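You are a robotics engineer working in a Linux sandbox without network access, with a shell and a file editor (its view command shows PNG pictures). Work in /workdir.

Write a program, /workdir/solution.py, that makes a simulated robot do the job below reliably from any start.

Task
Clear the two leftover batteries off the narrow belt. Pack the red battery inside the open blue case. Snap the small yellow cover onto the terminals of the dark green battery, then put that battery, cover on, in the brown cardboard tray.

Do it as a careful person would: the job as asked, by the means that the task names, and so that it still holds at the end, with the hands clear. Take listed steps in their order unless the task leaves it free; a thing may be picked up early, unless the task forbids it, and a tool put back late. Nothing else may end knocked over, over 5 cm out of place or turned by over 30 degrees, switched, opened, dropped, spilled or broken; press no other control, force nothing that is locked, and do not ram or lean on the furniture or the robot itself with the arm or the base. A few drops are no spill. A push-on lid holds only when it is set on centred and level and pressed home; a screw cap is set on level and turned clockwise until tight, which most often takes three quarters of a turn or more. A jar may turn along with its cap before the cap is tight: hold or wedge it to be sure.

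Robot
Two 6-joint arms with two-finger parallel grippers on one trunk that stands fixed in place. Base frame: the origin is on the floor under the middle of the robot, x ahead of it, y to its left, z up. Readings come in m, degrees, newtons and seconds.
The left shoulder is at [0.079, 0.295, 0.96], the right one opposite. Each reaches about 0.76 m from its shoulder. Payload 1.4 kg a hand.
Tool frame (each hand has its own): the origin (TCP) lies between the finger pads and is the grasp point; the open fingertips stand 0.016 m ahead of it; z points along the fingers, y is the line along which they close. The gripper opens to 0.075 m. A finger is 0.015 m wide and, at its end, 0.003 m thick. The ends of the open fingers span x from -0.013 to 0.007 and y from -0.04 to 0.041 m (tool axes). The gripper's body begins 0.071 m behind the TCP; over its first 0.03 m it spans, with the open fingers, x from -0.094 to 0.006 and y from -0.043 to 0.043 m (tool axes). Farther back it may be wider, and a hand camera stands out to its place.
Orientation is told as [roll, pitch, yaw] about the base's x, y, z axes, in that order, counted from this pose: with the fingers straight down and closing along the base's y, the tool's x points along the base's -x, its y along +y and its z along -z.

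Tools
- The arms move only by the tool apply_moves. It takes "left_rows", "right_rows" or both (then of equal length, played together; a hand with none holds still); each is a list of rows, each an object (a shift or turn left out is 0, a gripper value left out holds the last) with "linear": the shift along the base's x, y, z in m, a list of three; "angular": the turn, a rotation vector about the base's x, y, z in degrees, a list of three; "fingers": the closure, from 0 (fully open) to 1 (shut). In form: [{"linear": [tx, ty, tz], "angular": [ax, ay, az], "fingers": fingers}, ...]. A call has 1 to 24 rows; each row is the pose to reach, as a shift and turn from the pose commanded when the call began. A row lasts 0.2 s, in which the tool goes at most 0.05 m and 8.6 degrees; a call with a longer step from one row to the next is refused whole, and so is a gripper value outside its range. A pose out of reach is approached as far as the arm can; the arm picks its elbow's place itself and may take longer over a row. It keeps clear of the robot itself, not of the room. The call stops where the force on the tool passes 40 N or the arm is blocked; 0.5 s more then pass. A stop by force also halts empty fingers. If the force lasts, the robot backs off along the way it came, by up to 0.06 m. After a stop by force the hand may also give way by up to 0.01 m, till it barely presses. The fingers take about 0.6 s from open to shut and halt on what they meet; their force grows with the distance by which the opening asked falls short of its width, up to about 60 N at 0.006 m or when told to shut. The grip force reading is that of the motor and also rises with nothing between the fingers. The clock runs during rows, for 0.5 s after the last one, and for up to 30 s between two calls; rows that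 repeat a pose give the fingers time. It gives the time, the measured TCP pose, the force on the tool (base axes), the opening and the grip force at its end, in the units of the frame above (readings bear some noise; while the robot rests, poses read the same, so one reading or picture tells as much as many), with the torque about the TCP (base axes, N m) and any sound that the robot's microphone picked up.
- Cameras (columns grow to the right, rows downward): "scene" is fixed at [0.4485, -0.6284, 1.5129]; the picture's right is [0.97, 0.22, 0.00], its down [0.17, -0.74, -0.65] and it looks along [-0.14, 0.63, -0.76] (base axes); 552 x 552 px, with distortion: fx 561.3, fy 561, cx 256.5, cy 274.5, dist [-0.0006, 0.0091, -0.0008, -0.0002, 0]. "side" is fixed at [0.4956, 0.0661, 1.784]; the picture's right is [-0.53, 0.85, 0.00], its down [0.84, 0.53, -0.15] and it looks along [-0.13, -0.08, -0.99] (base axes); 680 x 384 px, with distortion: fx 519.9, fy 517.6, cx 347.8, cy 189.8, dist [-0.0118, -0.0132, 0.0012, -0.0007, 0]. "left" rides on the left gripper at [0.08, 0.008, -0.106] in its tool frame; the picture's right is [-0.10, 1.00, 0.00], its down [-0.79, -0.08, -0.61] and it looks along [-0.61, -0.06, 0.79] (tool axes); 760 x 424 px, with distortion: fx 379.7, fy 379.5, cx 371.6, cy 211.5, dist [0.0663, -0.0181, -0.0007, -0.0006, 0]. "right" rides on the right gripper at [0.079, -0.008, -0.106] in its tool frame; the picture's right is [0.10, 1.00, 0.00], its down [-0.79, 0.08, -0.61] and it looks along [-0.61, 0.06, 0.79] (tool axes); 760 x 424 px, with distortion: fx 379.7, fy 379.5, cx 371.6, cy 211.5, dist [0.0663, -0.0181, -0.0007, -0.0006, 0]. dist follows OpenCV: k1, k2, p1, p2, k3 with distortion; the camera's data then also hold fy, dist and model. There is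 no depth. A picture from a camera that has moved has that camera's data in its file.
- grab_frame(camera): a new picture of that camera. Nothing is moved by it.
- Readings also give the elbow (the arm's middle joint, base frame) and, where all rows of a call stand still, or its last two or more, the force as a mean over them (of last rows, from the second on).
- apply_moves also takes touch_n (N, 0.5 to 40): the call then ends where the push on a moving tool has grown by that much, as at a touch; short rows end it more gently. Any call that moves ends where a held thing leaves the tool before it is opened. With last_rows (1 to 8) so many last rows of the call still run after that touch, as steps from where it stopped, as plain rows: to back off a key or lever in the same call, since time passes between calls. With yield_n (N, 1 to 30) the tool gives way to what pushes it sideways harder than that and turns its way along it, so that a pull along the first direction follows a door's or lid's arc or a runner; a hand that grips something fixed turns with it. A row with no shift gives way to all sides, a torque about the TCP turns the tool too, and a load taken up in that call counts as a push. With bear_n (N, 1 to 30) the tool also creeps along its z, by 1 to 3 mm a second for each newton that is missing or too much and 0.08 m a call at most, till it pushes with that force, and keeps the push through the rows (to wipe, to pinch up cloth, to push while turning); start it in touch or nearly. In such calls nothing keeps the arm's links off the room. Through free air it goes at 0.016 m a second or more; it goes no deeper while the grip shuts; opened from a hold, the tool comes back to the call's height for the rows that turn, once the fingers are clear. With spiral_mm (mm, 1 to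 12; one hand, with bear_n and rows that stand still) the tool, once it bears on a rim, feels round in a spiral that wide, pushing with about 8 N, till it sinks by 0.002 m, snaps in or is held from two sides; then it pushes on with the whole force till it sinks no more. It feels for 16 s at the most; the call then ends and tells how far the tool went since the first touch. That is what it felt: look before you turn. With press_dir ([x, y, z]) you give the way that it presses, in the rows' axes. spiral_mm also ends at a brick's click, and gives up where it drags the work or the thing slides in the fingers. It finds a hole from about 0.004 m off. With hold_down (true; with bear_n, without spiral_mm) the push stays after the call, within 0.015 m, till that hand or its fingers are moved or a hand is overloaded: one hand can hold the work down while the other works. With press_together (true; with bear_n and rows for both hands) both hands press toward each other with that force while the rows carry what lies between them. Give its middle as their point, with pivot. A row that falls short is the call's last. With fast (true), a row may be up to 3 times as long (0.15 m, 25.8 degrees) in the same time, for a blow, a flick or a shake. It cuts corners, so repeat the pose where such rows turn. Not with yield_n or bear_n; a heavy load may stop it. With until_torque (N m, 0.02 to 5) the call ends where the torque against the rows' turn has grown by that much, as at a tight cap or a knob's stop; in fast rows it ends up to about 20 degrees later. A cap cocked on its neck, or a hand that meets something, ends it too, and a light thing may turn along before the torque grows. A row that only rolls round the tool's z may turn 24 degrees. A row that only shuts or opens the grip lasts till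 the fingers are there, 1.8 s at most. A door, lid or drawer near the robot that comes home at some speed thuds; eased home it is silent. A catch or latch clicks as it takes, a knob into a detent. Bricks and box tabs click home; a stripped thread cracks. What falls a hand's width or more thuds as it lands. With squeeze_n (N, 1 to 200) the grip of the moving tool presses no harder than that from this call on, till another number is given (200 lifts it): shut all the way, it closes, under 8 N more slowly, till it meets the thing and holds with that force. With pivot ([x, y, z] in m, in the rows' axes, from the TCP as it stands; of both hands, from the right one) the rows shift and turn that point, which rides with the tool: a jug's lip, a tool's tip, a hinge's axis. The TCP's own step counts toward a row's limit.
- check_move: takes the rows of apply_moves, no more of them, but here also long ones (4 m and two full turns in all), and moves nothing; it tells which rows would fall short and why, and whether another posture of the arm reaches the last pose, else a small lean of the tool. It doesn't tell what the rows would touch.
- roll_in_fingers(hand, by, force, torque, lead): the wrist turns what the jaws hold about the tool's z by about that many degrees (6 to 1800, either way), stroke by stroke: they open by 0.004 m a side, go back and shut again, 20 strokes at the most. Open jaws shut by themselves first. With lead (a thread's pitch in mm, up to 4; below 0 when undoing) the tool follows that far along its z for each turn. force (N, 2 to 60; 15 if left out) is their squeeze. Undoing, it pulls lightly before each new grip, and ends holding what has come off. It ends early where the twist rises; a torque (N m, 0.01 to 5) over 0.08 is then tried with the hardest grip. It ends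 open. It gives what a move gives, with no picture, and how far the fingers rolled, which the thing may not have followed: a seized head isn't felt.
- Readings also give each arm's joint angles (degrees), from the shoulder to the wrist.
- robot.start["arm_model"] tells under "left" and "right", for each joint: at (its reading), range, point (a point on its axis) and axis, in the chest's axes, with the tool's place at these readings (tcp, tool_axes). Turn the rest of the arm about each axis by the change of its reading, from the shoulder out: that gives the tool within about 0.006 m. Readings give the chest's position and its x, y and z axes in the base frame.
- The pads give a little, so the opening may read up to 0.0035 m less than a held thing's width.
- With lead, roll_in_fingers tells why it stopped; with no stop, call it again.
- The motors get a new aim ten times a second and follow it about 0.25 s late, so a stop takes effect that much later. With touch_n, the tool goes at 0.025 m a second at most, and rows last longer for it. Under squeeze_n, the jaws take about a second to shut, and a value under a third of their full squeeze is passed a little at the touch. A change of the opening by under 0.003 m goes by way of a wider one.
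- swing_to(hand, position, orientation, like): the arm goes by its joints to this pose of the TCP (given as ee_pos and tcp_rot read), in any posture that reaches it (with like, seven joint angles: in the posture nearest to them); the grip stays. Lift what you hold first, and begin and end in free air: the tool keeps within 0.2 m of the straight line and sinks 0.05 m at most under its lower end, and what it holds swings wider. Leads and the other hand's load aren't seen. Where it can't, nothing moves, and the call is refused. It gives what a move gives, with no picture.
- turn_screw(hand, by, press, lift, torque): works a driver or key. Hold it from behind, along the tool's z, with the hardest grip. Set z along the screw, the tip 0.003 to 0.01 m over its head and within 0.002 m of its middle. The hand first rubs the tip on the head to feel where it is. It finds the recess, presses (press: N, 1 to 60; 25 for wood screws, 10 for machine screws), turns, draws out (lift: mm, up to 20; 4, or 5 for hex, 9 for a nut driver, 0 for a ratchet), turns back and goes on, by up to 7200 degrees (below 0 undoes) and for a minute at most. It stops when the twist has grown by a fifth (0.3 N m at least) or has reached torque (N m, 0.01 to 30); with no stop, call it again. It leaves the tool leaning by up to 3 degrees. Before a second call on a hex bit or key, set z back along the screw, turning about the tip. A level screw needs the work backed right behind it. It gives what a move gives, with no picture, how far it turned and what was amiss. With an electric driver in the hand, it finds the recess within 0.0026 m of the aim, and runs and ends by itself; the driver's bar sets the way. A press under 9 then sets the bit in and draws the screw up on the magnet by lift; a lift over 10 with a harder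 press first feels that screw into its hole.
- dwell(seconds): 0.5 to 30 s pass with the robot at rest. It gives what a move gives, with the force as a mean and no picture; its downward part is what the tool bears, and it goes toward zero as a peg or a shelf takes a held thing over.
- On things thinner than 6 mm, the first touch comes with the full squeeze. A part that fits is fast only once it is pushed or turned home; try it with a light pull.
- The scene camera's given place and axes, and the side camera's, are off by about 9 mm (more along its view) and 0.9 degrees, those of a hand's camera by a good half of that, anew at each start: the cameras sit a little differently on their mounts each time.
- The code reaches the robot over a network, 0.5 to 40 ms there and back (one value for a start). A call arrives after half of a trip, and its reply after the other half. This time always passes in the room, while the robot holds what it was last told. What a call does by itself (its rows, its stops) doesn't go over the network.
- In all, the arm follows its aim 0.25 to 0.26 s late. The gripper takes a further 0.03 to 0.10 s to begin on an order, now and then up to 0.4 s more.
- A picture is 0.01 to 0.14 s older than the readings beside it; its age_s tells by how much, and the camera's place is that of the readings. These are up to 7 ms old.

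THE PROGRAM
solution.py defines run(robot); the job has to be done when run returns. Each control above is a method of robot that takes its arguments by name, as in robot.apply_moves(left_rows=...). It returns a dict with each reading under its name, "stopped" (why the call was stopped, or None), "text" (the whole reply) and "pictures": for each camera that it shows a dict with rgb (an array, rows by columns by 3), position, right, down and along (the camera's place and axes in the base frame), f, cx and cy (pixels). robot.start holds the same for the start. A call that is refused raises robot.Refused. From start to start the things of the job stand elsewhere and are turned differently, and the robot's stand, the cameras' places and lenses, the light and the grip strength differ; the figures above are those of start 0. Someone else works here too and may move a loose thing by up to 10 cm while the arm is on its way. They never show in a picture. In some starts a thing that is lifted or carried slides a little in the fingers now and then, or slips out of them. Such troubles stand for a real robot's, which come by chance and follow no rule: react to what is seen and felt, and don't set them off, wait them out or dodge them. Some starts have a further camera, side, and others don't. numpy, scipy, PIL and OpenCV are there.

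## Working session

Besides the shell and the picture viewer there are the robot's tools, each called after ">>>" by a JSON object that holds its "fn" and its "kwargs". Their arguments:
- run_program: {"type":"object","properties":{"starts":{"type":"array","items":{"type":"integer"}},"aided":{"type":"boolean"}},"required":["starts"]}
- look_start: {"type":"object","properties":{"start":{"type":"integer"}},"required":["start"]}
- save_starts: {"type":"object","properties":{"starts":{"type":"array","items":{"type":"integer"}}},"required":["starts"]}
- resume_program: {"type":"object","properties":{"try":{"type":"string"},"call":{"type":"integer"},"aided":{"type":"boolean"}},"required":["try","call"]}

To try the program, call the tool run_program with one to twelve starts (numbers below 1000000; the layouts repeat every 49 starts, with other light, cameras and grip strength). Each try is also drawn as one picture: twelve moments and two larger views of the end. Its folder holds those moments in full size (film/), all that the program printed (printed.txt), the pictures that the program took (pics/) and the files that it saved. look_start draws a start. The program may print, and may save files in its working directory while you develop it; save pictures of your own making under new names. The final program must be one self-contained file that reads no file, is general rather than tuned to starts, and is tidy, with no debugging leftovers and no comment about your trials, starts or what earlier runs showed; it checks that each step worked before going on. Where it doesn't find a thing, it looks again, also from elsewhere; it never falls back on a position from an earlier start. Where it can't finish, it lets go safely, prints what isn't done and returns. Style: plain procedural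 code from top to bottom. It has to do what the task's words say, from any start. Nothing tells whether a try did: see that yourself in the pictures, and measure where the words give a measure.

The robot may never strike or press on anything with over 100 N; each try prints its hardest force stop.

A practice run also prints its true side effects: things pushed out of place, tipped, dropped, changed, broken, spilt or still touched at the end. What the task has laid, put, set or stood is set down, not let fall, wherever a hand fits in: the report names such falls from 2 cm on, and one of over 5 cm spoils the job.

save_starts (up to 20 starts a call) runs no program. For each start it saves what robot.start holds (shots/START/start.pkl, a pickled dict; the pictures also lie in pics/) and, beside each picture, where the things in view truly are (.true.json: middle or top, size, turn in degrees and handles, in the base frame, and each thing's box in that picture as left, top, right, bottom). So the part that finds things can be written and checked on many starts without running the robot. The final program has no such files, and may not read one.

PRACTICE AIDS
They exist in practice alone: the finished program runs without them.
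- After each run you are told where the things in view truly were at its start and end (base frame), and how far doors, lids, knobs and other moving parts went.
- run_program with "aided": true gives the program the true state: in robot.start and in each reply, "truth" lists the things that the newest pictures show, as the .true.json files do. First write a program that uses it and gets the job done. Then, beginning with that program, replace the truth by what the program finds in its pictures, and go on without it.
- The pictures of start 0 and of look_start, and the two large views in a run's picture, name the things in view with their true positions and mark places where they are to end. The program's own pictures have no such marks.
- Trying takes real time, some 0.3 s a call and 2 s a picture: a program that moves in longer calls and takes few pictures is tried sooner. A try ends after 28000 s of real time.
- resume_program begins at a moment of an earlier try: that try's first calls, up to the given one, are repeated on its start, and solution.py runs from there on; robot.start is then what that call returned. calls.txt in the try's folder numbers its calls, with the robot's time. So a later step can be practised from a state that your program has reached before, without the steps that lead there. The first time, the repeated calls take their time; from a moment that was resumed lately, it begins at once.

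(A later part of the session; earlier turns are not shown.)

View /workdir/dev/m.png

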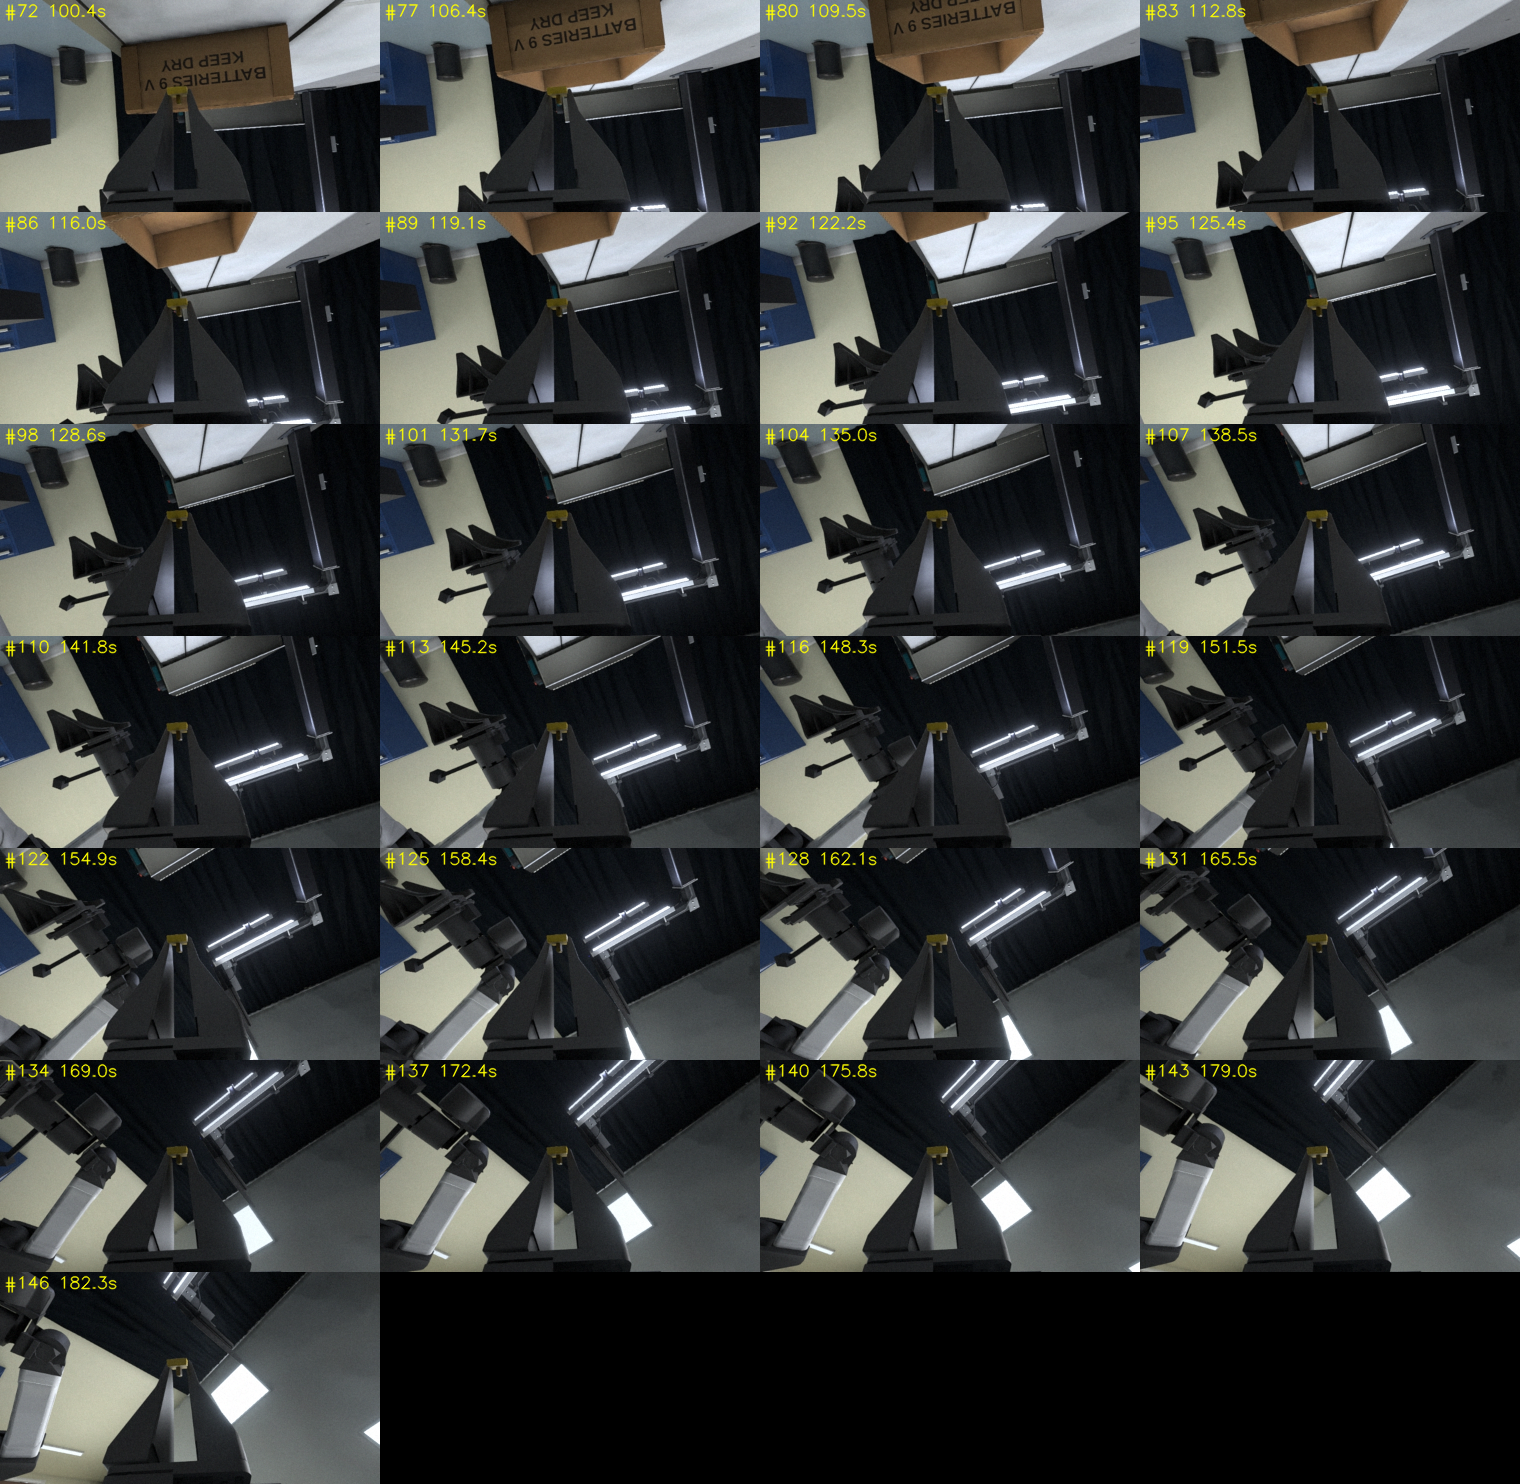

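```bash
cd /workdir; cmp solution.py solution_final5.py && echo same; wc -l src/*; cat src/d_plan.py
```

```text
same
  184 src/a_geom.py
  190 src/b_belief.py
  462 src/c_vision.py
  250 src/d_plan.py
  134 src/e_move.py
  340 src/f_job.py
 1560 total
# ---------------------------------------------------------------- planning

JOINT_LOW = np.array([-100, -60, -57, -176, -84, -116]) * DEG
JOINT_HIGH = np.array([100, 110, 70, -6, 84, 116]) * DEG
GAPE = 16 * MM      # how much wider than a thing the fingers open to take it
LET_GO = {"red": 7 * MM, "green": GAPE, "cover": GAPE}      # and to leave it
ASTRIDE = {"red": 10 * MM, "green": 10 * MM, "cover": 5.5 * MM}    # how near its grip a hand must be to close
DETOUR = 5          # the cost of setting a thing down on the way
POOR_SIGHT = 1.5    # and of working with a hand whose camera is dim
HOVER = {"case": 46 * MM, "tray": 90 * MM, "green": 35 * MM}   # how high over its goal a thing is brought
EARLY_TOUCH = {"case": 16 * MM, "tray": 24 * MM}    # how early a battery that has slid down may meet the floor


class Setback(Exception):
    """A step did not work out; the job goes on from whatever a fresh look shows."""


def hand_at(place, heading, tilt=0.0):
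    return shift(place) @ turn(Z, heading) @ turn(Y, -tilt) @ FINGERS_DOWN


def joints_at(hand, tool):
    """The readings at which the tool truly has these poses."""
    return joints_for(hand, inv(stand_error(hand)) @ tool) - joint_errors(hand)


def joint_room(joints):
    """How far the joints are from their limits. The elbow's angle counts half, as it gains little reach there."""
    return (np.minimum(joints - JOINT_LOW, JOINT_HIGH - joints) * [1, 1, 0.5, 1, 1, 1]).min(-1)


def within_reach(hand, tool):
    """The readings for a pose, with the tool leaning outward as far as the reach demands."""
    outward = (tool[:3, 3] - SHOULDER[hand]) * [1, 1, 0]
    leans = np.outer(np.arange(0, 60) * DEG, np.r_[np.cross(outward, Z) / norm(outward), 0, 0, 0])
    joints = joints_at(hand, nudged(tool, leans))
    return joints[np.argmax(np.minimum(joint_room(joints), 0))]


def hand_points(opening):
    """Points all over the lower side of a hand, in its tool frame."""
    points = []
    for back in np.arange(0, 80, 10):
        for x in np.linspace(-min(6 + 0.9 * back, 80), 7, 2 + back // 15):
            points += [(x, side * (opening / MM / 2 + out), 16 - back)
                       for side in (-1, 1) for out in (0, np.interp(back, [0, 28, 70], [3, 8, 25]))]
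    body = grid(np.linspace(-94, 6, 7), np.linspace(-55, 55, 8), [-68])
    camera = CAMERA / MM + grid([-12, 0, 12], [-30, -15, 0, 15, 30], [-12, 12])
    return np.vstack([points, body, camera]) * MM


def free_space(*ignored):
    """The distance from each cell of the room above the belt to the nearest thing."""
    heights = CLUTTER_HEIGHT * cv2.morphologyEx(np.float32(CLUTTER > 0), cv2.MORPH_OPEN, np.ones((7, 7)))
    for name in SHAPE:
        if name in ANCHOR and name != "gap" and name not in ignored and not HOLDER[name]:
            solids = [corners_of(name)]
            if name in INSIDE:
                solids.append(carried(pose_of(name), prism(*INSIDE[name][0] * 2 / MM, 0, 0)) * [1, 1, 0])
            for solid in solids:
                footprint = cv2.convexHull(np.int32((solid - ROOM_CORNER)[:, 1::-1] / CELL * 16))
                cv2.fillConvexPoly(heights, footprint, solid[:, 2].max() - BELT_Z, shift=4)
                cv2.polylines(heights, [footprint], True, solids[0][:, 2].max() - BELT_Z, shift=4)
    return distance_transform_edt(heights[..., None] <= np.arange(48) * CELL, CELL) - CELL / 2


def clearance(space, poses, points):
    """How near these points come to any thing, at each of the poses."""
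    cells = np.rint((carried(poses, points) - ROOM_CORNER) / CELL).astype(int)
    return space[tuple(np.moveaxis(np.clip(cells, 0, np.array(space.shape) - 1), -1, 0))].min(-1)


def awkwardness(hand, tools, opening, space):
    """A cost for working at each tool pose; endless where it is out of reach or in something's way."""
    room = joint_room(joints_at(hand, tools))
    cost = np.full(room.shape, np.inf)
    usable = (room > 1.5 * DEG) & (tools[..., 2, 2] < -0.3)
    tools, points = tools[usable], hand_points(opening)
    room = np.minimum(room[usable], joint_room(joints_at(hand, raised(tools, 30 * MM))))
    gap = np.minimum(clearance(space, tools, points),
                     carried(tools, points[points[:, 2] < -20 * MM])[..., 2].min(-1) - BELT_Z)
    tilt = -np.arcsin(tools[:, 2, 0])
    cost[usable] = (np.where(gap > 2 * MM, 12 * np.exp(-gap / (5 * MM)), np.inf)
                    + 3 * np.exp(-room / (6 * DEG)) + ((tilt - 10 * DEG) / (30 * DEG)) ** 2)
    return cost + POOR_SIGHT * ARM[hand]["dim"]


def body_grips(name, pose, skews=UPRIGHT[None]):
    """The ways to take a resting thing by two sides: tool poses in its frame, and widths.

    A capped battery that stands is taken the narrowest way only, since the fingers would else pry the cover off.
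    One that is propped up is taken by the part that stands out over the case's rim.
    """
    corners = carried(pose, np.vstack(SHAPE[name]))
    bottom, top = np.sort(corners[:, 2])[[0, -1]]
    lowest = bottom + (0 if name == "cover" else 3.5 * MM)
    ends = np.sort(carried(inv(pose_of(name)), corners_of(name)), axis=0)[[0, -1]]
    size, aim, grips, widths = ends[1] - ends[0], np.r_[carried(pose, ends).mean(0)[:2], top - 19 * MM], [], []
    if propped(name, pose):
        aim = np.average(corners, 0, corners[:, 2] - bottom)
        aim[2] = min(top - 3 * MM, corners_of("case")[:, 2].max() + 14 * MM)
    axes = [axis for axis in np.argsort(size) if abs(pose[2, axis]) <= max(0.3, abs(pose[2, :3]).min())]
    for axis in axes[:1] if load(name) and 2 not in axes else axes:
        fingers = np.vstack(finger_outlines(size[axis] + GAPE))
        for side, tilt in grid([0, np.pi], np.arange(-35, 61, 5) * DEG):
            tools = hand_at(aim, np.arctan2(-pose[0, axis], pose[1, axis]) + side, tilt) @ skews @ shift(-8 * MM * Z)
            too_low = lowest - carried(tools, fingers)[..., 2].min(-1, keepdims=True)
            grips += list(inv(pose) @ raised(tools, np.maximum(too_low, 0)))
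            widths += [size[axis]] * len(tools)
    return np.array(grips), np.array(widths)


def skewed_grips(name, pose):
    """The handiest grips that are a little aslant or off the middle, for a thing that allows no proper one."""
    skews = grid(*[[-1, 0, 1]] * 3)
    slant = turn(X, 15 * DEG * skews[:, 2])
    skews[:, 2] = abs(skews[:, 2])
    grips, widths = body_grips(name, pose, slant @ shift(skews * [6, 4, 4] * MM))
    cost = taking_cost(name, (grips, widths), free_space(name)).min(0) + np.resize(abs(skews).sum(1), len(grips))
    return cheapest(grips, cost, 20)[0], cheapest(widths, cost, 20)[0]


def rib_grips(name, pose):
    """The ways to take the cover by its rib, with the fingertips standing on its plate."""
    rib = SHAPE[name][-1]
    grips = np.array([hand_at(0 * Z, heading, tilt) @ shift([-3 * MM * np.sign(tilt), 0, -13 * MM])
                      for heading, tilt in grid([0, np.pi], np.arange(-30, 46, 5) * DEG)])
    grips = raised(grips, rib[:, 2].min() - carried(grips, FINGER)[..., 2].min(-1, keepdims=True))
    return grips, np.full(len(grips), np.ptp(rib[:, 1]))


def handling(poses, grips, widths, space, gape=GAPE):
    """The cost, by hand, pose and grip, of taking or leaving a thing at these poses."""
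    cost = np.zeros((len(HANDS), len(poses), len(grips)))
    for index, hand in enumerate(HANDS):
        for width in set(widths):
            tools = poses[:, None] @ grips[widths == width]
            cost[index][:, widths == width] = awkwardness(hand, tools, width + gape, space)
    return cost + (widths / (45 * MM)) ** 2


def taking_cost(name, ways, space):
    """The cost, by hand and grip, of taking a thing from where it is, with the camera's view of it free."""
    pose = pose_of(name)
    eyes = raised(pose @ ways[0], 20 * MM) @ shift(CAMERA)
    sight = clearance(space, np.eye(4), np.linspace(pose[:3, 3], eyes[:, :3, 3], 60, axis=1))
    return handling(pose[None], *ways, space)[:, 0] + 20 * (sight < 5 * MM)


def cheapest(poses, costs, count=240):
    order = np.argsort(costs)[:count]
    return poses[order], costs[order]


def belt_spots(name, rest):
    """Poses on the narrow belt, and a cost for crowding other things or the belt's edge there."""
    behind = pose_of("gap")[0, 3]
    places = grid(behind - np.arange(0.03, 0.16, 0.025), np.arange(-0.24, 0.25, 0.03), [0])
    places = [place for place in places if floor_under(name, place) == BELT_Z]
    poses = resting(name, (shift(places)[:, None] @ YAWS @ rest).reshape(-1, 4, 4), BELT_Z)
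    gap = clearance(free_space(name), shift(poses[:, :3, 3] * [1, 1, 0]), np.zeros((1, 3)))
    edge = np.exp((behind - 0.155 - poses[:, 0, 3]) / 0.02)
    return poses[gap > 38 * MM], (8 * np.exp(-gap / (20 * MM)) + 0.5 * edge)[gap > 38 * MM]


def berths(name, rest):
    """Poses in a battery's container, and a cost for coming near its walls."""
    box = HOME[name]
    half, floor = INSIDE[box]
    places = grid(*(np.linspace(-1, 1, 5)[:, None] * (half - 22 * MM)).T * 0.85, [0])
    poses = (shift(places)[:, None] @ YAWS @ rest).reshape(-1, 4, 4)
    gap = (half - abs(carried(poses, 1.05 * np.vstack(SHAPE[name]))[..., :2])).min((1, 2))
    heading = np.arctan2(pose_of(box)[1, 0], pose_of(box)[0, 0])
    poses = resting(name, shift(pose_of(box)[:3, 3]) @ turn(Z, heading) @ poses, BELT_Z + floor)
    return poses[gap > 4 * MM], 12 * np.exp(-gap[gap > 4 * MM] / (0.15 * half[1]))


def seats(batteries):
    """The cover's two poses on the green battery, for each pose of that."""
    return (batteries[..., None, :, :] @ turn(Z, np.array([0, np.pi])) @ SEAT).reshape(-1, 4, 4)


def capping_cost(batteries, *gone):
    """The cost, by pose and grip, of bringing the cover onto the green battery if that stands at these poses."""
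    ways = rib_grips("cover", pose_of("cover"))
    cost = taking_cost("cover", ways, free_space("cover", *gone))[:, None]
    cost = cost + 2 * handling(seats(batteries), *ways, free_space("cover", "green"))
    return cost.min(0).reshape(-1, 2, len(ways[0])).min(1)


def capping_spots():
    """The best poses at which to cap the green battery, out of the way of the hand that takes the cover."""
    poses, costs = belt_spots("green", UPRIGHT)
    tools = pose_of("cover") @ rib_grips("cover", pose_of("cover"))[0]
    hands = carried(tools, np.vstack([hand_points(GAPE), np.linspace(0, CAMERA, 12)]))
    in_the_way = np.transpose([cdist(poses[:, :3, 3], points).min(1) < 45 * MM for points in hands])
    costs += np.where(in_the_way, np.inf, capping_cost(poses, "green")).min(1)
    return cheapest(poses, costs, min((costs <= costs.min() + 2).sum(), 240))


def onward_cost(name, poses, goals, goal_costs):
    """The cost of bringing a thing in one go from each of these poses to the best goal."""
    ways, space = body_grips(name, poses[0]), free_space(name)
    leaving = (handling(goals, *ways, space, LET_GO[name]) + goal_costs[:, None]).min(1, keepdims=True)
    return (handling(poses, *ways, space) + leaving).min((0, 2))


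def turning_cost(tools):
    """A slight preference, by hand, for tool poses that the hand is already over."""
    misses = np.array([difference(tools, tool_pose(hand)) for hand in HANDS])
    return 1 - np.exp(-norm(misses[..., :3], axis=-1) / (12 * DEG) - norm(misses[..., 3:5], axis=-1) / (20 * MM))


def best_grip(name, ways, goals, goal_costs):
    """The cost, hand, grip and width of the best way to take a thing to one of the goals."""
    pose = pose_of(name)
    grips, widths = ways(name, pose)
    cost = taking_cost(name, (grips, widths), free_space(name, HOLDER[name])) + turning_cost(pose @ grips)
    space = free_space(name, "green") if ways is rib_grips else free_space(name)
    cost += (handling(goals, grips, widths, space, LET_GO[name]) + goal_costs[:, None]).min(1)
    hand, grip = np.unravel_index(cost.argmin(), cost.shape)
    return cost.min(), HANDS[hand], grips[grip], widths[grip]


def best_goal(hand, name, goals, goal_costs, space):
    """The goal at which the hand can best leave what it holds."""
    grip = inv(pose_of(name)) @ tool_pose(hand)
    cost = goal_costs + awkwardness(hand, goals @ grip, ARM[hand]["opening"] + LET_GO[name], space)
    cost += turning_cost(goals @ grip)[HANDS.index(hand)]
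    if cost.min() == np.inf:
        raise Setback(f"the {hand} hand reaches no place for the {WORDS[name]}")
    return goals[cost.argmin()]


def route(hand, goal):
    """Joint angles up from here, across and down to the goal, high enough even if the load slides down."""
    start, space = tool_pose(hand), free_space()
    held = [corners_of(name) - slid * SLIDE[name][5] * Z for name in load(hand) for slid in (0, 8)]
    points = np.vstack([hand_points(ARM[hand]["opening"])] + [carried(inv(start), corners) for corners in held])
    for height in np.arange(min(start[2, 3], goal[2, 3], BELT_Z + 0.17), BELT_Z + 0.18, 0.01):
        def lifted(tool):
            return within_reach(hand, raised(tool, max(height - tool[2, 3], 0)))
        across = np.linspace(lifted(start), lifted(goal), 9) + joint_errors(hand)
        across = np.array([lifted(tool) for tool in stand_error(hand) @ frames(hand, across)[-1]])
        swept = frames(hand, np.linspace(across[:-1], across[1:], 5) + joint_errors(hand))[-1]
        if clearance(space, stand_error(hand) @ swept, points).min() > 14 * MM:
            break
    return [*across, within_reach(hand, goal)]
```

```bash
cd /workdir; cat src/f_job.py
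```

```text
# ---------------------------------------------------------------- looking about

def look(robot, hand):
    return examine(hand, robot.grab_frame(camera=hand)["pictures"][hand])


def look_at(robot, point, swing=0.0):
    """Look at a point of the belt, from a side that is swung this far off the arm's direction."""
    hand = max(HANDS, key=lambda hand: len(load(hand)) + SHOULDER[hand][1] * point[1])
    heading = np.arctan2(point[1] - SHOULDER[hand][1], point[0] - SHOULDER[hand][0]) + swing
    place = np.r_[point[:2], BELT_Z + 0.155] - 0.11 * turn(Z, heading)[:3, 0]
    if joint_room(within_reach(hand, hand_at(place, heading))) >= 0:
        travel(robot, hand, hand_at(place, heading))
        if not load(hand):
            set_fingers(robot, hand, FULL_OPENING)
        return look(robot, hand)


def survey(robot):
    """Look along the belt with both hands, taking little for granted."""
    FOUND.clear()
    UPSETS.clear()
    for hand in HANDS:
        loosen((hand, "offset"), ARM_DOUBT["offset"])
    for y in (-0.08, -0.28, 0.26, 0.06):
        look_at(robot, (belt_middle(), y))


def find(robot, *names):
    """Look for things that are not found: first where they were, then all along the belt."""
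    for name in names:
        views = [(pose_of(name)[:2, 3], swing) for swing in (0, 50, -50)] if name in ANCHOR else []
        for x, swing in [(0.48, 0), (0.58, 30), (0.42, -30), (0.68, 0)]:
            views += [((x, y), swing) for y in (0.35, 0.2, 0.05, -0.05, -0.2, -0.38)]
        for point, swing in views:
            if name not in FOUND:
                look_at(robot, point, swing * DEG)
        if name not in FOUND:
            UNSEEN.append(name)
            raise Setback(f"the {WORDS[name]} is nowhere to be seen")


def inspect(robot, name):
    """Look from three sides for a battery that was lost near its container, as it may be propped up on the rim."""
    box, views = HOME[name], []
    find(robot, box)
    if (abs(inv(pose_of(box)) @ pose_of(name))[:2, 3] > INSIDE[box][0] + 45 * MM).any():
        return
    point = pose_of(name)[:2, 3]
    for swing in (45, -10, -65):
        view = look_at(robot, point, (swing + 10 * len(UPSETS)) * DEG)
        if view:
            view["container"] = expected(view["hand"], box)[0]
            about = silhouette(view, view["container"], SHAPE[box], 3)
            near = [patch for patch in patches(view, name) if (patch & about).any()]
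            views += [dict(view, patch=np.argwhere(patch.T)) for patch in near[:1]]
    if len(views) > 1:
        pose, score = fit_at_rim(views, name)
        if not propped(name, pose):
            pose = resting(name, pose, floor_under(name, pose[:3, 3]))
        if score > 0.17:
            believe(name, pose, spread(2, 5, 3, 1.5))
            FOUND.add(name)


def check(robot, hand, *names):
    """Look at things that should be right in front of the hand; returns whether none of them is gone."""
    view = look(robot, hand)
    FOUND.difference_update(name for name in set(names) - view["seen"] if not hidden(view, name))
    return FOUND.issuperset(names)


def confirm(robot, hand, name):
    """Look at a thing that the hand has just left. Unless it shows there, it has to be found again."""
    FOUND.difference_update({name, *load(name)} - look(robot, hand)["seen"])


def is_over(hand, goal):
    miss = difference(goal, tool_pose(hand))
    return norm(miss[3:5]) < 9 * MM and norm(miss[:3]) < 9 * DEG


def at_home(name):
    """Whether a battery is known to lie on the floor of its container."""
    if not FOUND.issuperset([name, HOME[name]]) or HOLDER[name]:
        return False
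    corners = carried(inv(pose_of(HOME[name])), corners_of(name))
    return (abs(corners[:, :2]) < INSIDE[HOME[name]][0] + 3 * MM).all() and not propped(name, pose_of(name))


# ---------------------------------------------------------------- taking and leaving

def grasp(robot, name, ways, goals):
    """Take hold of a thing in a way that suits one of its goals; returns the hand."""
    planned = pose_of(name)
    for _ in range(5):
        cost, hand, grip, width = best_grip(name, ways, *goals())
        if cost == np.inf:
            raise Setback(f"no hand gets at the {WORDS[name]}")
        hover = raised(pose_of(name) @ grip, 40 * MM)
        if is_over(hand, hover) and abs(tool_pose(hand)[2, 3] - hover[2, 3]) < 15 * MM:
            break
        travel(robot, hand, hover)
        if not check(robot, hand, name) or norm(difference(pose_of(name), planned)[3:]) > 25 * MM:
            raise Setback(f"the {WORDS[name]} is not where it was")
        if abs(pose_of(name)[2, :3] @ planned[2, :3]) < np.cos(20 * DEG):
            raise Setback(f"the {WORDS[name]} lies on another side than it seemed to")
    else:
        raise Setback(f"the {hand} hand does not settle over the {WORDS[name]}")
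    by_rib, tall = ways is rib_grips, abs(pose_of(name)[2, 2]) > 0.9
    set_fingers(robot, hand, 9 * MM if by_rib else width + GAPE)
    for height in np.multiply((19, 10) if by_rib else (26, 0) if tall else (16, 0), MM):
        lower_to(robot, hand, raised(pose_of(name) @ grip, height), 1.2 * MM + height / 20)
        if not check(robot, hand, name) and height or not is_over(hand, pose_of(name) @ grip):
            raise Setback(f"the {WORDS[name]} has moved")
    if by_rib:
        lower_to(robot, hand, raised(pose_of(name) @ grip, 8 * MM), MM)
        touch_down(robot, hand, pose_of(name) @ grip)
    elif borne(hand):
        press(robot, hand, 0)
    if norm(difference(pose_of(name) @ grip, tool_pose(hand))[3:]) > ASTRIDE[name]:
        FOUND.discard(name)
        raise Setback(f"the fingers have not come down astride the {WORDS[name]}")
    set_fingers(robot, hand, 0)
    if not max(width - 4 * MM, 0.8 * MM) < ARM[hand]["opening"] < 1.08 * width + 2 * MM:
        set_fingers(robot, hand, max(width, ARM[hand]["opening"]) + GAPE)
        FOUND.discard(name)
        raise Setback(f"the fingers have missed the {WORDS[name]}")
    held = inv(tool_pose(hand)) @ pose_of(name)
    across = held[:3, :3] @ np.rint(held[1, :3])
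    held = nudged(held, np.r_[np.cross(across, Y), -held[1, 3] * Y])
    believe(name, tool_pose(hand) @ held, spread(0.6, 1, 1, 0.4), hand)
    press(robot, hand, 0)
    return hand


def feel_load(hand):
    if ARM[hand]["opening"] < 0.8 * MM:
        raise Setback(f"the {WORDS[load(hand)[0]]} has slipped out")


def bearing(hand, name, pose):
    """The tool's pose at which the held thing has this one."""
    return pose @ inv(pose_of(name)) @ tool_pose(hand)


def carry(robot, hand, name, goals, landmark):
    """Lift a held thing and bring it over the best of its goals, which may go by a landmark; returns that goal."""
    lift(robot, hand, 22 * MM)
    feel_load(hand)
    look(robot, hand)
    looked = False
    for _ in range(6):
        find(robot, landmark)
        goal = best_goal(hand, name, *goals(), free_space(*{landmark} - set(INSIDE)))
        on_belt = goal[2, 3] < resting(name, goal, BELT_Z + MM)[2, 3]
        height = 20 * MM if on_belt else HOVER[landmark]
        if looked and is_over(hand, bearing(hand, name, goal)):
            return goal
        travel(robot, hand, bearing(hand, name, raised(goal, height)))
        feel_load(hand)
        looked = check(robot, hand, *[] if on_belt else [landmark])
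    raise Setback(f"the {WORDS[landmark]} is never where it was")


def put(robot, hand, name, goals, landmark):
    """Set a held thing down at one of its goals, draw back and see where it stands."""
    goal = carry(robot, hand, name, goals, landmark)
    lower_to(robot, hand, bearing(hand, name, raised(goal, 12 * MM)), 2.5 * MM)
    look(robot, hand)
    lower_to(robot, hand, bearing(hand, name, raised(goal, 5 * MM)), 2 * MM)
    touch_down(robot, hand, bearing(hand, name, goal))
    feel_load(hand)
    if landmark in INSIDE and pose_of(name)[2, 3] - goal[2, 3] > EARLY_TOUCH[landmark]:
        raise Setback(f"something is in the way of the {WORDS[name]}")
    press(robot, hand, 0)
    set_fingers(robot, hand, ARM[hand]["opening"] + LET_GO[name])
    believe(name, nudged(goal, difference(pose_of(name), goal) * [0, 0, 1, 1, 1, 0]), spread(1, 3, 2, 0.7))
    FALLEN.discard(name)
    lift(robot, hand, 45 * MM)
    confirm(robot, hand, name)


def move(robot, name, goals, landmark):
    """Bring a thing to one of its goals or, where no hand reaches both ends well, a stage nearer."""
    ways, direct = body_grips, best_grip(name, body_grips, *goals())[0]
    if direct > DETOUR + goals()[1].min() + 1:
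        poses, costs = belt_spots(name, levelled(name))
        stages = cheapest(poses, DETOUR + costs + onward_cost(name, poses, *goals()))
        staged = best_grip(name, body_grips, *stages)[0]
        if staged <= direct:
            goals, landmark = lambda: stages, name
        if staged == direct == np.inf and not (landmark in INSIDE and at_home(name)):
            ways = skewed_grips
    put(robot, grasp(robot, name, ways, goals), name, goals, landmark)


def set_right(robot, name):
    """Set a thing down on its usual side, at a handy place on the belt."""
    upward = RESTS[name][0][2, :3]
    for _ in range(3):
        rest = levelled(name, upward, SAFE_LEAN[name] * toppled(name))
        if propped(name, pose_of(name)):
            rest = levelled(name)
        poses, costs = belt_spots(name, rest)
        if name == "cover":
            settled = resting(name, poses @ inv(rest) @ levelled(name, upward), BELT_Z)
            costs += 2 * handling(settled, *rib_grips(name, rest), free_space(name)).min((0, 2))
        move(robot, name, lambda: (poses, costs), name)
        FOUND.discard(name)
        find(robot, name)
        if not toppled(name):
            return


def snap_on(robot):
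    """Take the cover by its rib and press it onto the green battery till it snaps."""
    def goals():
        return seats(pose_of("green")), np.full(2, np.inf if toppled("green") else 0)

    def seat():
        return min(goals()[0], key=lambda pose: norm(difference(pose, pose_of("cover"))))
    hand = grasp(robot, "cover", rib_grips, goals)
    offsets = [0, 1.8 * MM, -1.8 * MM]      # along the cover, where the camera judges least well
    for _ in range(6):
        if snapped() or not offsets:
            break
        carry(robot, hand, "cover", goals, "green")
        for height in (20 * MM, 10 * MM):
            lower_to(robot, hand, bearing(hand, "cover", raised(seat(), height)), 1.5 * MM)
            if not check(robot, hand, "green") or not is_over(hand, bearing(hand, "cover", seat())):
                break
        else:
            home = bearing(hand, "cover", seat() @ shift(offsets.pop(0) * X))
            lower_to(robot, hand, raised(home, 5 * MM), 0.7 * MM)
            touch_down(robot, hand, home)
            for force in (4, 8, 0):
                press(robot, hand, force)
            loosen("green", spread(0.5, 3, 2, 0))
    if not snapped():
        raise Setback("the cover does not snap on")
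    set_fingers(robot, hand, 32 * MM)
    believe("cover", seat(), SEAT_DOUBT, "green")
    lift(robot, hand, 25 * MM)
    confirm(robot, hand, "green")


# ---------------------------------------------------------------- the job

def deliver(robot, name):
    """One go at putting a battery in its container. One that has fallen in is laid down afresh, if it can be."""
    if at_home(name):
        FALLEN.discard(name)
    move(robot, name, lambda: berths(name, levelled(name)), HOME[name])


def cap(robot, name):
    """One go at capping the battery, or at setting things out for that."""
    if toppled(name):
        return set_right(robot, name)
    cover, space = pose_of("cover"), free_space("cover", HOLDER["cover"])
    by_rib, by_sides = (taking_cost("cover", ways("cover", cover), space).min() for ways in (rib_grips, body_grips))
    if toppled("cover") or by_rib >= by_sides + 1.2:
        return set_right(robot, "cover")
    here = capping_cost(pose_of(name), HOLDER["cover"]).min()
    if here > 3 and not load(name):
        poses, costs = capping_spots()
        if costs[0] + 2.5 < here:
            costs += np.minimum(onward_cost(name, poses, *berths(name, UPRIGHT)), DETOUR)
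            return move(robot, name, lambda: (poses, costs), name)
    snap_on(robot)


def free_hands(robot):
    """Draw back after a setback, and set down on the belt whatever is still held."""
    take_readings(robot.dwell(seconds=0.5))
    for hand in HANDS:
        for name in load(hand)[:1]:
            if ARM[hand]["opening"] < 0.8 * MM:
                believe(name, resting(name, pose_of(name), BELT_Z), standing_doubt(name))
                FOUND.difference_update([name] + load(name))
                FALLEN.add(name)
        if tool_pose(hand)[2, 3] < BELT_Z + 0.11:
            press(robot, hand, 0)
            lift(robot, hand, 10 * MM if load(hand) else 45 * MM)
        if ARM[hand]["stopped"]:
            renew_aim(robot, hand)
        for name in load(hand)[:1]:
            put(robot, hand, name, lambda: belt_spots(name, levelled(name)), name)


def undone():
    """The steps that are still to do, in their order."""
    steps = [(at_home("red") and "red" not in FALLEN, deliver, "red", "the red battery is not packed in the case"),
             (capped() and "cover" in FOUND, cap, "green", "the cover is not on the green battery"),
             (at_home("green") and "green" not in FALLEN, deliver, "green", "the green battery is not in the tray")]
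    return [step for done, *step in steps if not done]


def run(robot):
    begin(robot.start)
    for hand in HANDS:
        examine(hand, robot.start["pictures"][hand])
    surveyed, troubled = False, False
    for attempt in range(24):
        try:
            if troubled:
                free_hands(robot)
            troubled = False
            if len(UPSETS) > 2 or not surveyed:
                survey(robot)
                surveyed = True
            lost = {name for name in UNSEEN if UNSEEN.count(name) > 3} - FOUND
            if "red" in set(ANCHOR) - (FOUND - FALLEN) and not lost & NEEDS["red"]:
                inspect(robot, "red")
            find(robot, *(name for name in SHAPE if name not in lost))
            possible = [(step, name) for step, name, _ in undone() if not lost & NEEDS[name]]
            if not possible:
                break
            step, name = possible[0]
            if name == "red" and toppled(name) and attempt < 6:     # it lies best in the case when flat
                set_right(robot, name)
            step(robot, name)
            UPSETS.clear()
        except (Setback, robot.Refused) as setback:
            print("Setback:", setback)
            UPSETS.append(setback)
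            troubled = True
    for _ in range(3):
        try:
            if troubled:
                free_hands(robot)
            for hand in HANDS:
                park(robot, hand)
            break
        except (Setback, robot.Refused) as setback:
            print("Setback:", setback)
            troubled = True
    for _, _, words in undone():
        print("Not done:", words)
```

```bash
cd /workdir; cat src/e_move.py; cat src/b_belief.py
```

```text
# ---------------------------------------------------------------- moving

PARKED = {"left": hand_at([0.3, 0.36, 0.98], 0), "right": hand_at([0.3, -0.36, 0.98], 0)}


def play(robot, hand, rows, **options):
    reply = robot.apply_moves(**{hand + "_rows": rows}, **options)
    take_readings(reply)
    if reply["stopped"] or "out of reach" in reply["text"]:
        for arm in ARM.values() if reply["stopped"] else [ARM[hand]]:
            arm["aim"] = arm["joints"]
        ARM[hand]["stopped"] = True
        raise Setback(reply["stopped"] or f"the {hand} arm fell short")


def renew_aim(robot, hand):
    """After a stop, command the arm to the pose it stands at, so that its commanded pose is known again."""
    reply = robot.dwell(seconds=0.5)
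    ARM[hand]["stopped"] = False
    take_readings(robot.swing_to(hand=hand, position=reply[hand + "_ee_pos"], orientation=reply[hand + "_tcp_rot"],
                                 like=reply[hand + "_joint angles"]))
    ARM[hand]["aim"] = joints_for(hand, read_pose(reply, hand))


def command(robot, hand, aims, stride, pause=1):
    """Lead the commanded pose through these joint angles, by at most stride a row."""
    arm = ARM[hand]
    aims = np.vstack([arm["aim"], aims])
    aims = np.linspace(aims[:-1], aims[1:], 6, axis=1).reshape(-1, 6)
    tools = frames(hand, aims)[-1]
    steps = difference(tools[1:], tools[:-1])
    rows = np.r_[0, np.cumsum(np.maximum(norm(steps[:, 3:], axis=1) / stride, norm(steps[:, :3], axis=1) / (7 * DEG)))]
    marks = np.r_[np.linspace(0, rows[-1], int(rows[-1]) + 2)[1:], np.full(pause, rows[-1])]
    aims = np.transpose([np.interp(marks, rows, angles) for angles in aims.T])
    for first in range(0, len(aims), 24):
        steps = difference(frames(hand, aims[first:first + 24])[-1], frames(hand, arm["aim"])[-1])
        play(robot, hand, [{"linear": step[3:].tolist(), "angular": (step[:3] / DEG).tolist()} for step in steps])
        arm["aim"] = aims[first + len(steps) - 1]


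def drive(robot, hand, path, stride, pause=1):
    """Bring the joints along a path, commanding them ahead by as much as friction holds them back."""
    arm = ARM[hand]
    if joint_room(np.array(path)).min() < -2.5 * DEG:
        raise Setback(f"the {hand} arm cannot reach that far")
    path = np.vstack([arm["joints"], path])
    lead, aims = arm["aim"] - arm["joints"], []
    for joints, step in zip(path[1:], np.diff(path, axis=0)):
        slack = np.maximum(FRICTION_LAG - np.sign(step) * (lead + DROOP), 0)
        lead = lead + np.sign(step) * slack * (1 - np.exp(-abs(step) / FRICTION_LAG))
        aims.append(joints + lead)
    command(robot, hand, aims, stride, pause)


def straight(robot, hand, goal):
    start = tool_pose(hand)
    step = difference(goal, start)
    parts = np.linspace(0, 1, 2 + int(norm(step[3:]) / (4 * MM)))[1:]
    drive(robot, hand, [within_reach(hand, nudged(start, part * step)) for part in parts], 10 * MM)


def lift(robot, hand, height):
    straight(robot, hand, raised(tool_pose(hand), height))


def travel(robot, hand, goal):
    """Go to a pose in free air, with the other hand out of the way."""
    for other in HANDS:
        if other != hand:
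            park(robot, other)
    drive(robot, hand, route(hand, goal), (20 if load(hand) else 30) * MM, 2)


def park(robot, hand):
    if norm(difference(PARKED[hand], tool_pose(hand))[3:]) > 50 * MM:
        drive(robot, hand, route(hand, PARKED[hand]), 30 * MM)


def steer(robot, hand, step):
    """Turn and shift the tool a little. The elbow rests, so that each other joint has a direction of its own."""
    joints = ARM[hand]["joints"]
    tools = frames(hand, joints + joint_errors(hand) + 1e-6 * np.diag([1, 1, 0, 1, 1, 1]))[-1]
    worth = np.array([0.02, 0.02, 0.02, 1, 1, 1])
    change = np.linalg.lstsq((difference(tools, tools[2]) * worth).T / 1e-6, step * worth, rcond=1e-6)[0]
    drive(robot, hand, [joints + change], 4 * MM)


def press(robot, hand, force):
    """Bear straight down with about this force, and with none to the sides."""
    poses = frames(hand, ARM[hand]["joints"] + joint_errors(hand))
    lead = torques(poses, (poses[-1] @ shift(20 * MM * Z))[:3, 3], -force * Z) / STIFFNESS
    lead[1] += FRICTION_LAG[1] * (force > 0)
    command(robot, hand, [ARM[hand]["joints"] + lead], 6 * MM)


def borne(hand):
    """Whether the arm is held up, or the wrist held back, by more than friction accounts for."""
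    lag = ARM[hand]["aim"] - ARM[hand]["joints"]
    return lag[1] + 0.6 * min(lag[2], 0) > 1.6 * DEG or abs(lag[3:]).max() > 2.3 * DEG


def lower_to(robot, hand, goal, tolerance):
    """Come down to a pose inside a funnel, unless something bears the hand before that."""
    if tool_pose(hand)[2, 3] - goal[2, 3] > 13 * MM and not borne(hand):
        straight(robot, hand, raised(goal, 5 * MM))
    for _ in range(20):
        miss = difference(goal, tool_pose(hand))
        aside, above = norm(miss[3:5]), -miss[5]
        if aside < tolerance and above < tolerance or borne(hand):
            return
        sink = np.clip(0.7 * above - 2 * max(aside - tolerance, 0), 0, 5 * MM)
        steer(robot, hand, np.r_[0.4 * miss[:3], 0.7 * miss[3:5], -sink])


def touch_down(robot, hand, goal):
    """Creep down, over a goal, till the hand sinks no further under a light push."""
    force = 0
    for _ in range(40):
        before = tool_pose(hand)
        if force:
            press(robot, hand, force)
        else:
            steer(robot, hand, np.r_[0, 0, 0, np.clip(0.6 * difference(goal, before)[3:5], -MM, MM), -1.5 * MM])
        force = force + 1 if before[2, 3] - tool_pose(hand)[2, 3] < (0.5 + 0.3 * force) * MM else 0
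        if force > 2:
            return
    raise Setback(f"the {hand} hand feels nothing under it")


def set_fingers(robot, hand, opening):
    if abs(opening - ARM[hand]["opening"]) > 2 * MM:
        play(robot, hand, [{"fingers": float(np.clip(1 - opening / FULL_OPENING, 0, 1))}] * 3, squeeze_n=45)


# ---------------------------------------------------------------- what is known

# Each unknown is six numbers: errors of the joints, or a step away from a pose in ANCHOR.
ARM_DOUBT = {
    "offset": np.full(6, 2.2 * DEG),
    "backlash": np.array([0.05, 0.03, 0.03, 0.03, 0.05, 0.05]) * DEG,
    "sag": np.array([0, 0.15, 0.3, 1.0, 1.0, 0]) * DEG,
    "play": np.array([0.04, 0.04, 0.04, 0.08, 0.08, 0.1]) * DEG,
    "stand": np.r_[0.2 * DEG, 0.2 * DEG, 0, 3 * MM, 3 * MM, 6 * MM],
    "mount": np.r_[np.full(3, 0.35 * DEG), np.full(3, 3.5 * MM)],
}
BACKLASH = np.array([0.14, 0.03, 0.03, 0.03, 0.03, 0.03]) * DEG
# How far a thing may shift in the fingers between two looks.
SLIDE = {name: np.r_[np.array([0.2, twist, 0.2]) * DEG, np.array([out / 2, 0.1, out]) * MM]
         for name, twist, out in [("cover", 0.3, 0.2), ("green", 1.5, 1.8), ("red", 1.5, 1.5)]}
SEAT_DOUBT = np.r_[2 * DEG, 2 * DEG, 3 * DEG, 0.7 * MM, 0.7 * MM, 0.5 * MM]
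UNKNOWNS = [(hand, part) for hand in HANDS for part in ARM_DOUBT] + list(SHAPE)
SLOT = {key: slice(6 * index, 6 * index + 6) for index, key in enumerate(UNKNOWNS)}

MEAN = np.zeros(6 * len(SLOT))
COVARIANCE = np.zeros((len(MEAN), len(MEAN)))
ANCHOR = {}     # thing: its pose in the frame of its holder
HOLDER = {}     # thing: the hand or the thing that holds it, or None
FOUND = set()   # the things whose place is not in doubt
FALLEN = set()  # the things that have slipped out and have not been set down since
ARM = {}        # hand: its latest readings and commands
CLICKS = []     # each "snap" of the cover going on, and each "pop" of its coming off
UPSETS = []     # what has gone against expectation since the last survey
UNSEEN = []     # the thing sought in each search that was in vain
CLUTTER = np.zeros(ROOM_CELLS)  # above zero where the belt has looked covered by something unknown


def forget(key, doubt):
    slot = SLOT[key]
    MEAN[slot] = COVARIANCE[slot, :] = COVARIANCE[:, slot] = 0
    loosen(key, doubt)


def loosen(key, doubt):
    COVARIANCE[SLOT[key], SLOT[key]] += np.diag(np.square(doubt))


def snapshot():
    return MEAN.copy(), COVARIANCE.copy(), dict(ANCHOR), dict(HOLDER)


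def restore(known):
    MEAN[:], COVARIANCE[:] = known[:2]
    for table, content in zip((ANCHOR, HOLDER), known[2:]):
        table.clear()
        table.update(content)


def spread(tilt, yaw, across, height):
    """Standard deviations of a pose, from degrees and mm."""
    return np.array([tilt * DEG, tilt * DEG, yaw * DEG, across * MM, across * MM, height * MM])


def believe(name, pose, doubt, holder=None):
    """Start afresh on a thing, which stands at this pose or is held there."""
    HOLDER[name] = holder
    ANCHOR[name] = inv(pose_of(holder)) @ pose
    forget(name, doubt)


def read_pose(reply, hand):
    spin = Rotation.from_euler("xyz", reply[hand + "_tcp_rot"], degrees=True).as_rotvec()
    return shift(reply[hand + "_ee_pos"]) @ turn(spin) @ FINGERS_DOWN


def take_readings(reply):
    CLICKS.extend(re.findall("snap|pop", str(reply.get("heard"))))
    for hand, arm in ARM.items():
        joints = joints_for(hand, read_pose(reply, hand))
        moved = joints - arm["joints"]
        arm["slack"] = np.clip(arm["slack"] + moved / (0.15 * DEG), -1, 1)
        arm["weight"] = own_weight(frames(hand, joints))
        arm["joints"], arm["opening"] = joints, reply[hand + "_opening"]
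        loosen((hand, "offset"), ARM_DOUBT["play"] * np.sqrt(norm(moved)))


def begin(start):
    for table in (ANCHOR, HOLDER, FOUND, FALLEN, ARM, CLICKS, UPSETS, UNSEEN):
        table.clear()
    CLUTTER[:] = 0
    for hand in HANDS:
        tool, picture = read_pose(start, hand), start["pictures"][hand]
        camera = shift(picture["position"])
        camera[:3, :3] = np.transpose([picture["right"], picture["down"], picture["along"]])
        camera = nudged(tool, difference(camera, tool))
        ARM[hand] = {"aim": joints_for(hand, tool), "joints": joints_for(hand, tool), "slack": np.zeros(6),
                     "mount": inv(tool) @ camera, "tints": [], "dim": False, "stopped": False}
        for part, doubt in ARM_DOUBT.items():
            forget((hand, part), doubt)
        MEAN[SLOT[hand, "backlash"]] = BACKLASH
    take_readings(start)


def joint_errors(hand, mean=MEAN):
    offset, backlash, sag, play = (mean[..., SLOT[hand, part]] for part in ("offset", "backlash", "sag", "play"))
    return offset + play + sag * ARM[hand]["weight"] - backlash * ARM[hand]["slack"]


def stand_error(hand, mean=MEAN):
    return nudged(shift(SHOULDER[hand]), mean[..., SLOT[hand, "stand"]]) @ shift(-SHOULDER[hand])


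def tool_pose(hand, mean=MEAN):
    """Where the tool truly is, as against where its motors read it."""
    return stand_error(hand, mean) @ frames(hand, ARM[hand]["joints"] + joint_errors(hand, mean))[-1]


def camera_pose(hand, mean=MEAN):
    return tool_pose(hand, mean) @ nudged(ARM[hand]["mount"], mean[..., SLOT[hand, "mount"]])


def pose_of(name, mean=MEAN):
    """The pose of a thing or a hand; None stands for the base."""
    if name not in SHAPE:
        return tool_pose(name, mean) if name else np.eye(4)
    return pose_of(HOLDER[name], mean) @ nudged(ANCHOR[name], mean[..., SLOT[name]])


def load(holder):
    """All that a hand or a thing carries."""
    return [item for name in HOLDER if HOLDER[name] == holder for item in [name] + load(name)]


def corners_of(name):
    """The corners of a thing and of all that it carries."""
    return np.vstack([carried(pose_of(item), part) for item in [name] + load(name) for part in SHAPE[item]])


def levelled(name, upward=None, lean=0.0):
    """A thing's turn once it has tipped onto the nearest side, or till an axis of it leans this much from upward."""
    pose = pose_of(name)
    if upward is None:
        upward = max([side * rest[2, :3] for rest in RESTS[name] for side in (1, -1)], key=pose[2, :3].dot)
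    upward = pose[:3, :3] @ upward
    axis = np.cross(upward, Z)
    return turn(axis / (norm(axis) + 1e-12), np.arctan2(norm(axis), upward[2]) - lean) @ shift(-pose[:3, 3]) @ pose


def toppled(name):
    """Whether a thing lies on another side than its usual one."""
    return abs(pose_of(name)[2, :3] @ RESTS[name][0][2, :3]) < np.cos(20 * DEG)


def propped(name, pose):
    """Whether a thing at this pose leans on something or lies on a rim."""
    level = max(abs(pose[2, :3] @ rest[2, :3]) for rest in RESTS[name]) > np.cos(18 * DEG)
    return not level or pose[2, 3] > resting(name, pose, BELT_Z + 13 * MM)[2, 3]


def snapped():
    return CLICKS[-1:] == ["snap"]


def capped():
    return snapped() and HOLDER.get("cover") == "green"


def expected(hand, name, mean=MEAN):
    """A thing's pose in a hand's camera, and how it changes with each unknown."""
    means = mean + np.vstack([0 * mean, 1e-6 * np.eye(len(mean))])
    poses = inv(camera_pose(hand, means)) @ pose_of(hand if name == "fingers" else name, means)
    return poses[0], difference(poses[1:], poses[0]).T / 1e-6


def fuse(hand, name, sighting, limit):
    """Take a sighting into the filter, unless it is more surprising than the limit."""
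    change = np.zeros_like(MEAN)
    weight, slope = sighting["weight"], sighting["slope"]
    for _ in range(3):
        pose, effect = expected(hand, name, MEAN + change)
        cross = COVARIANCE @ effect.T
        damping = inv(np.eye(6) + weight @ effect @ cross)
        miss = difference(pose, sighting["pose"]) - effect @ change
        pull = damping @ (weight @ miss + slope)
        change = -cross @ pull
    miss = miss + effect @ change
    surprise = pull @ effect @ cross @ pull + miss @ weight @ miss + 2 * slope @ miss
    if surprise > limit:
        return False
    MEAN[:] += change
    narrowed = COVARIANCE - cross @ damping @ weight @ cross.T
    COVARIANCE[:] = (narrowed + narrowed.T) / 2
    return True
```

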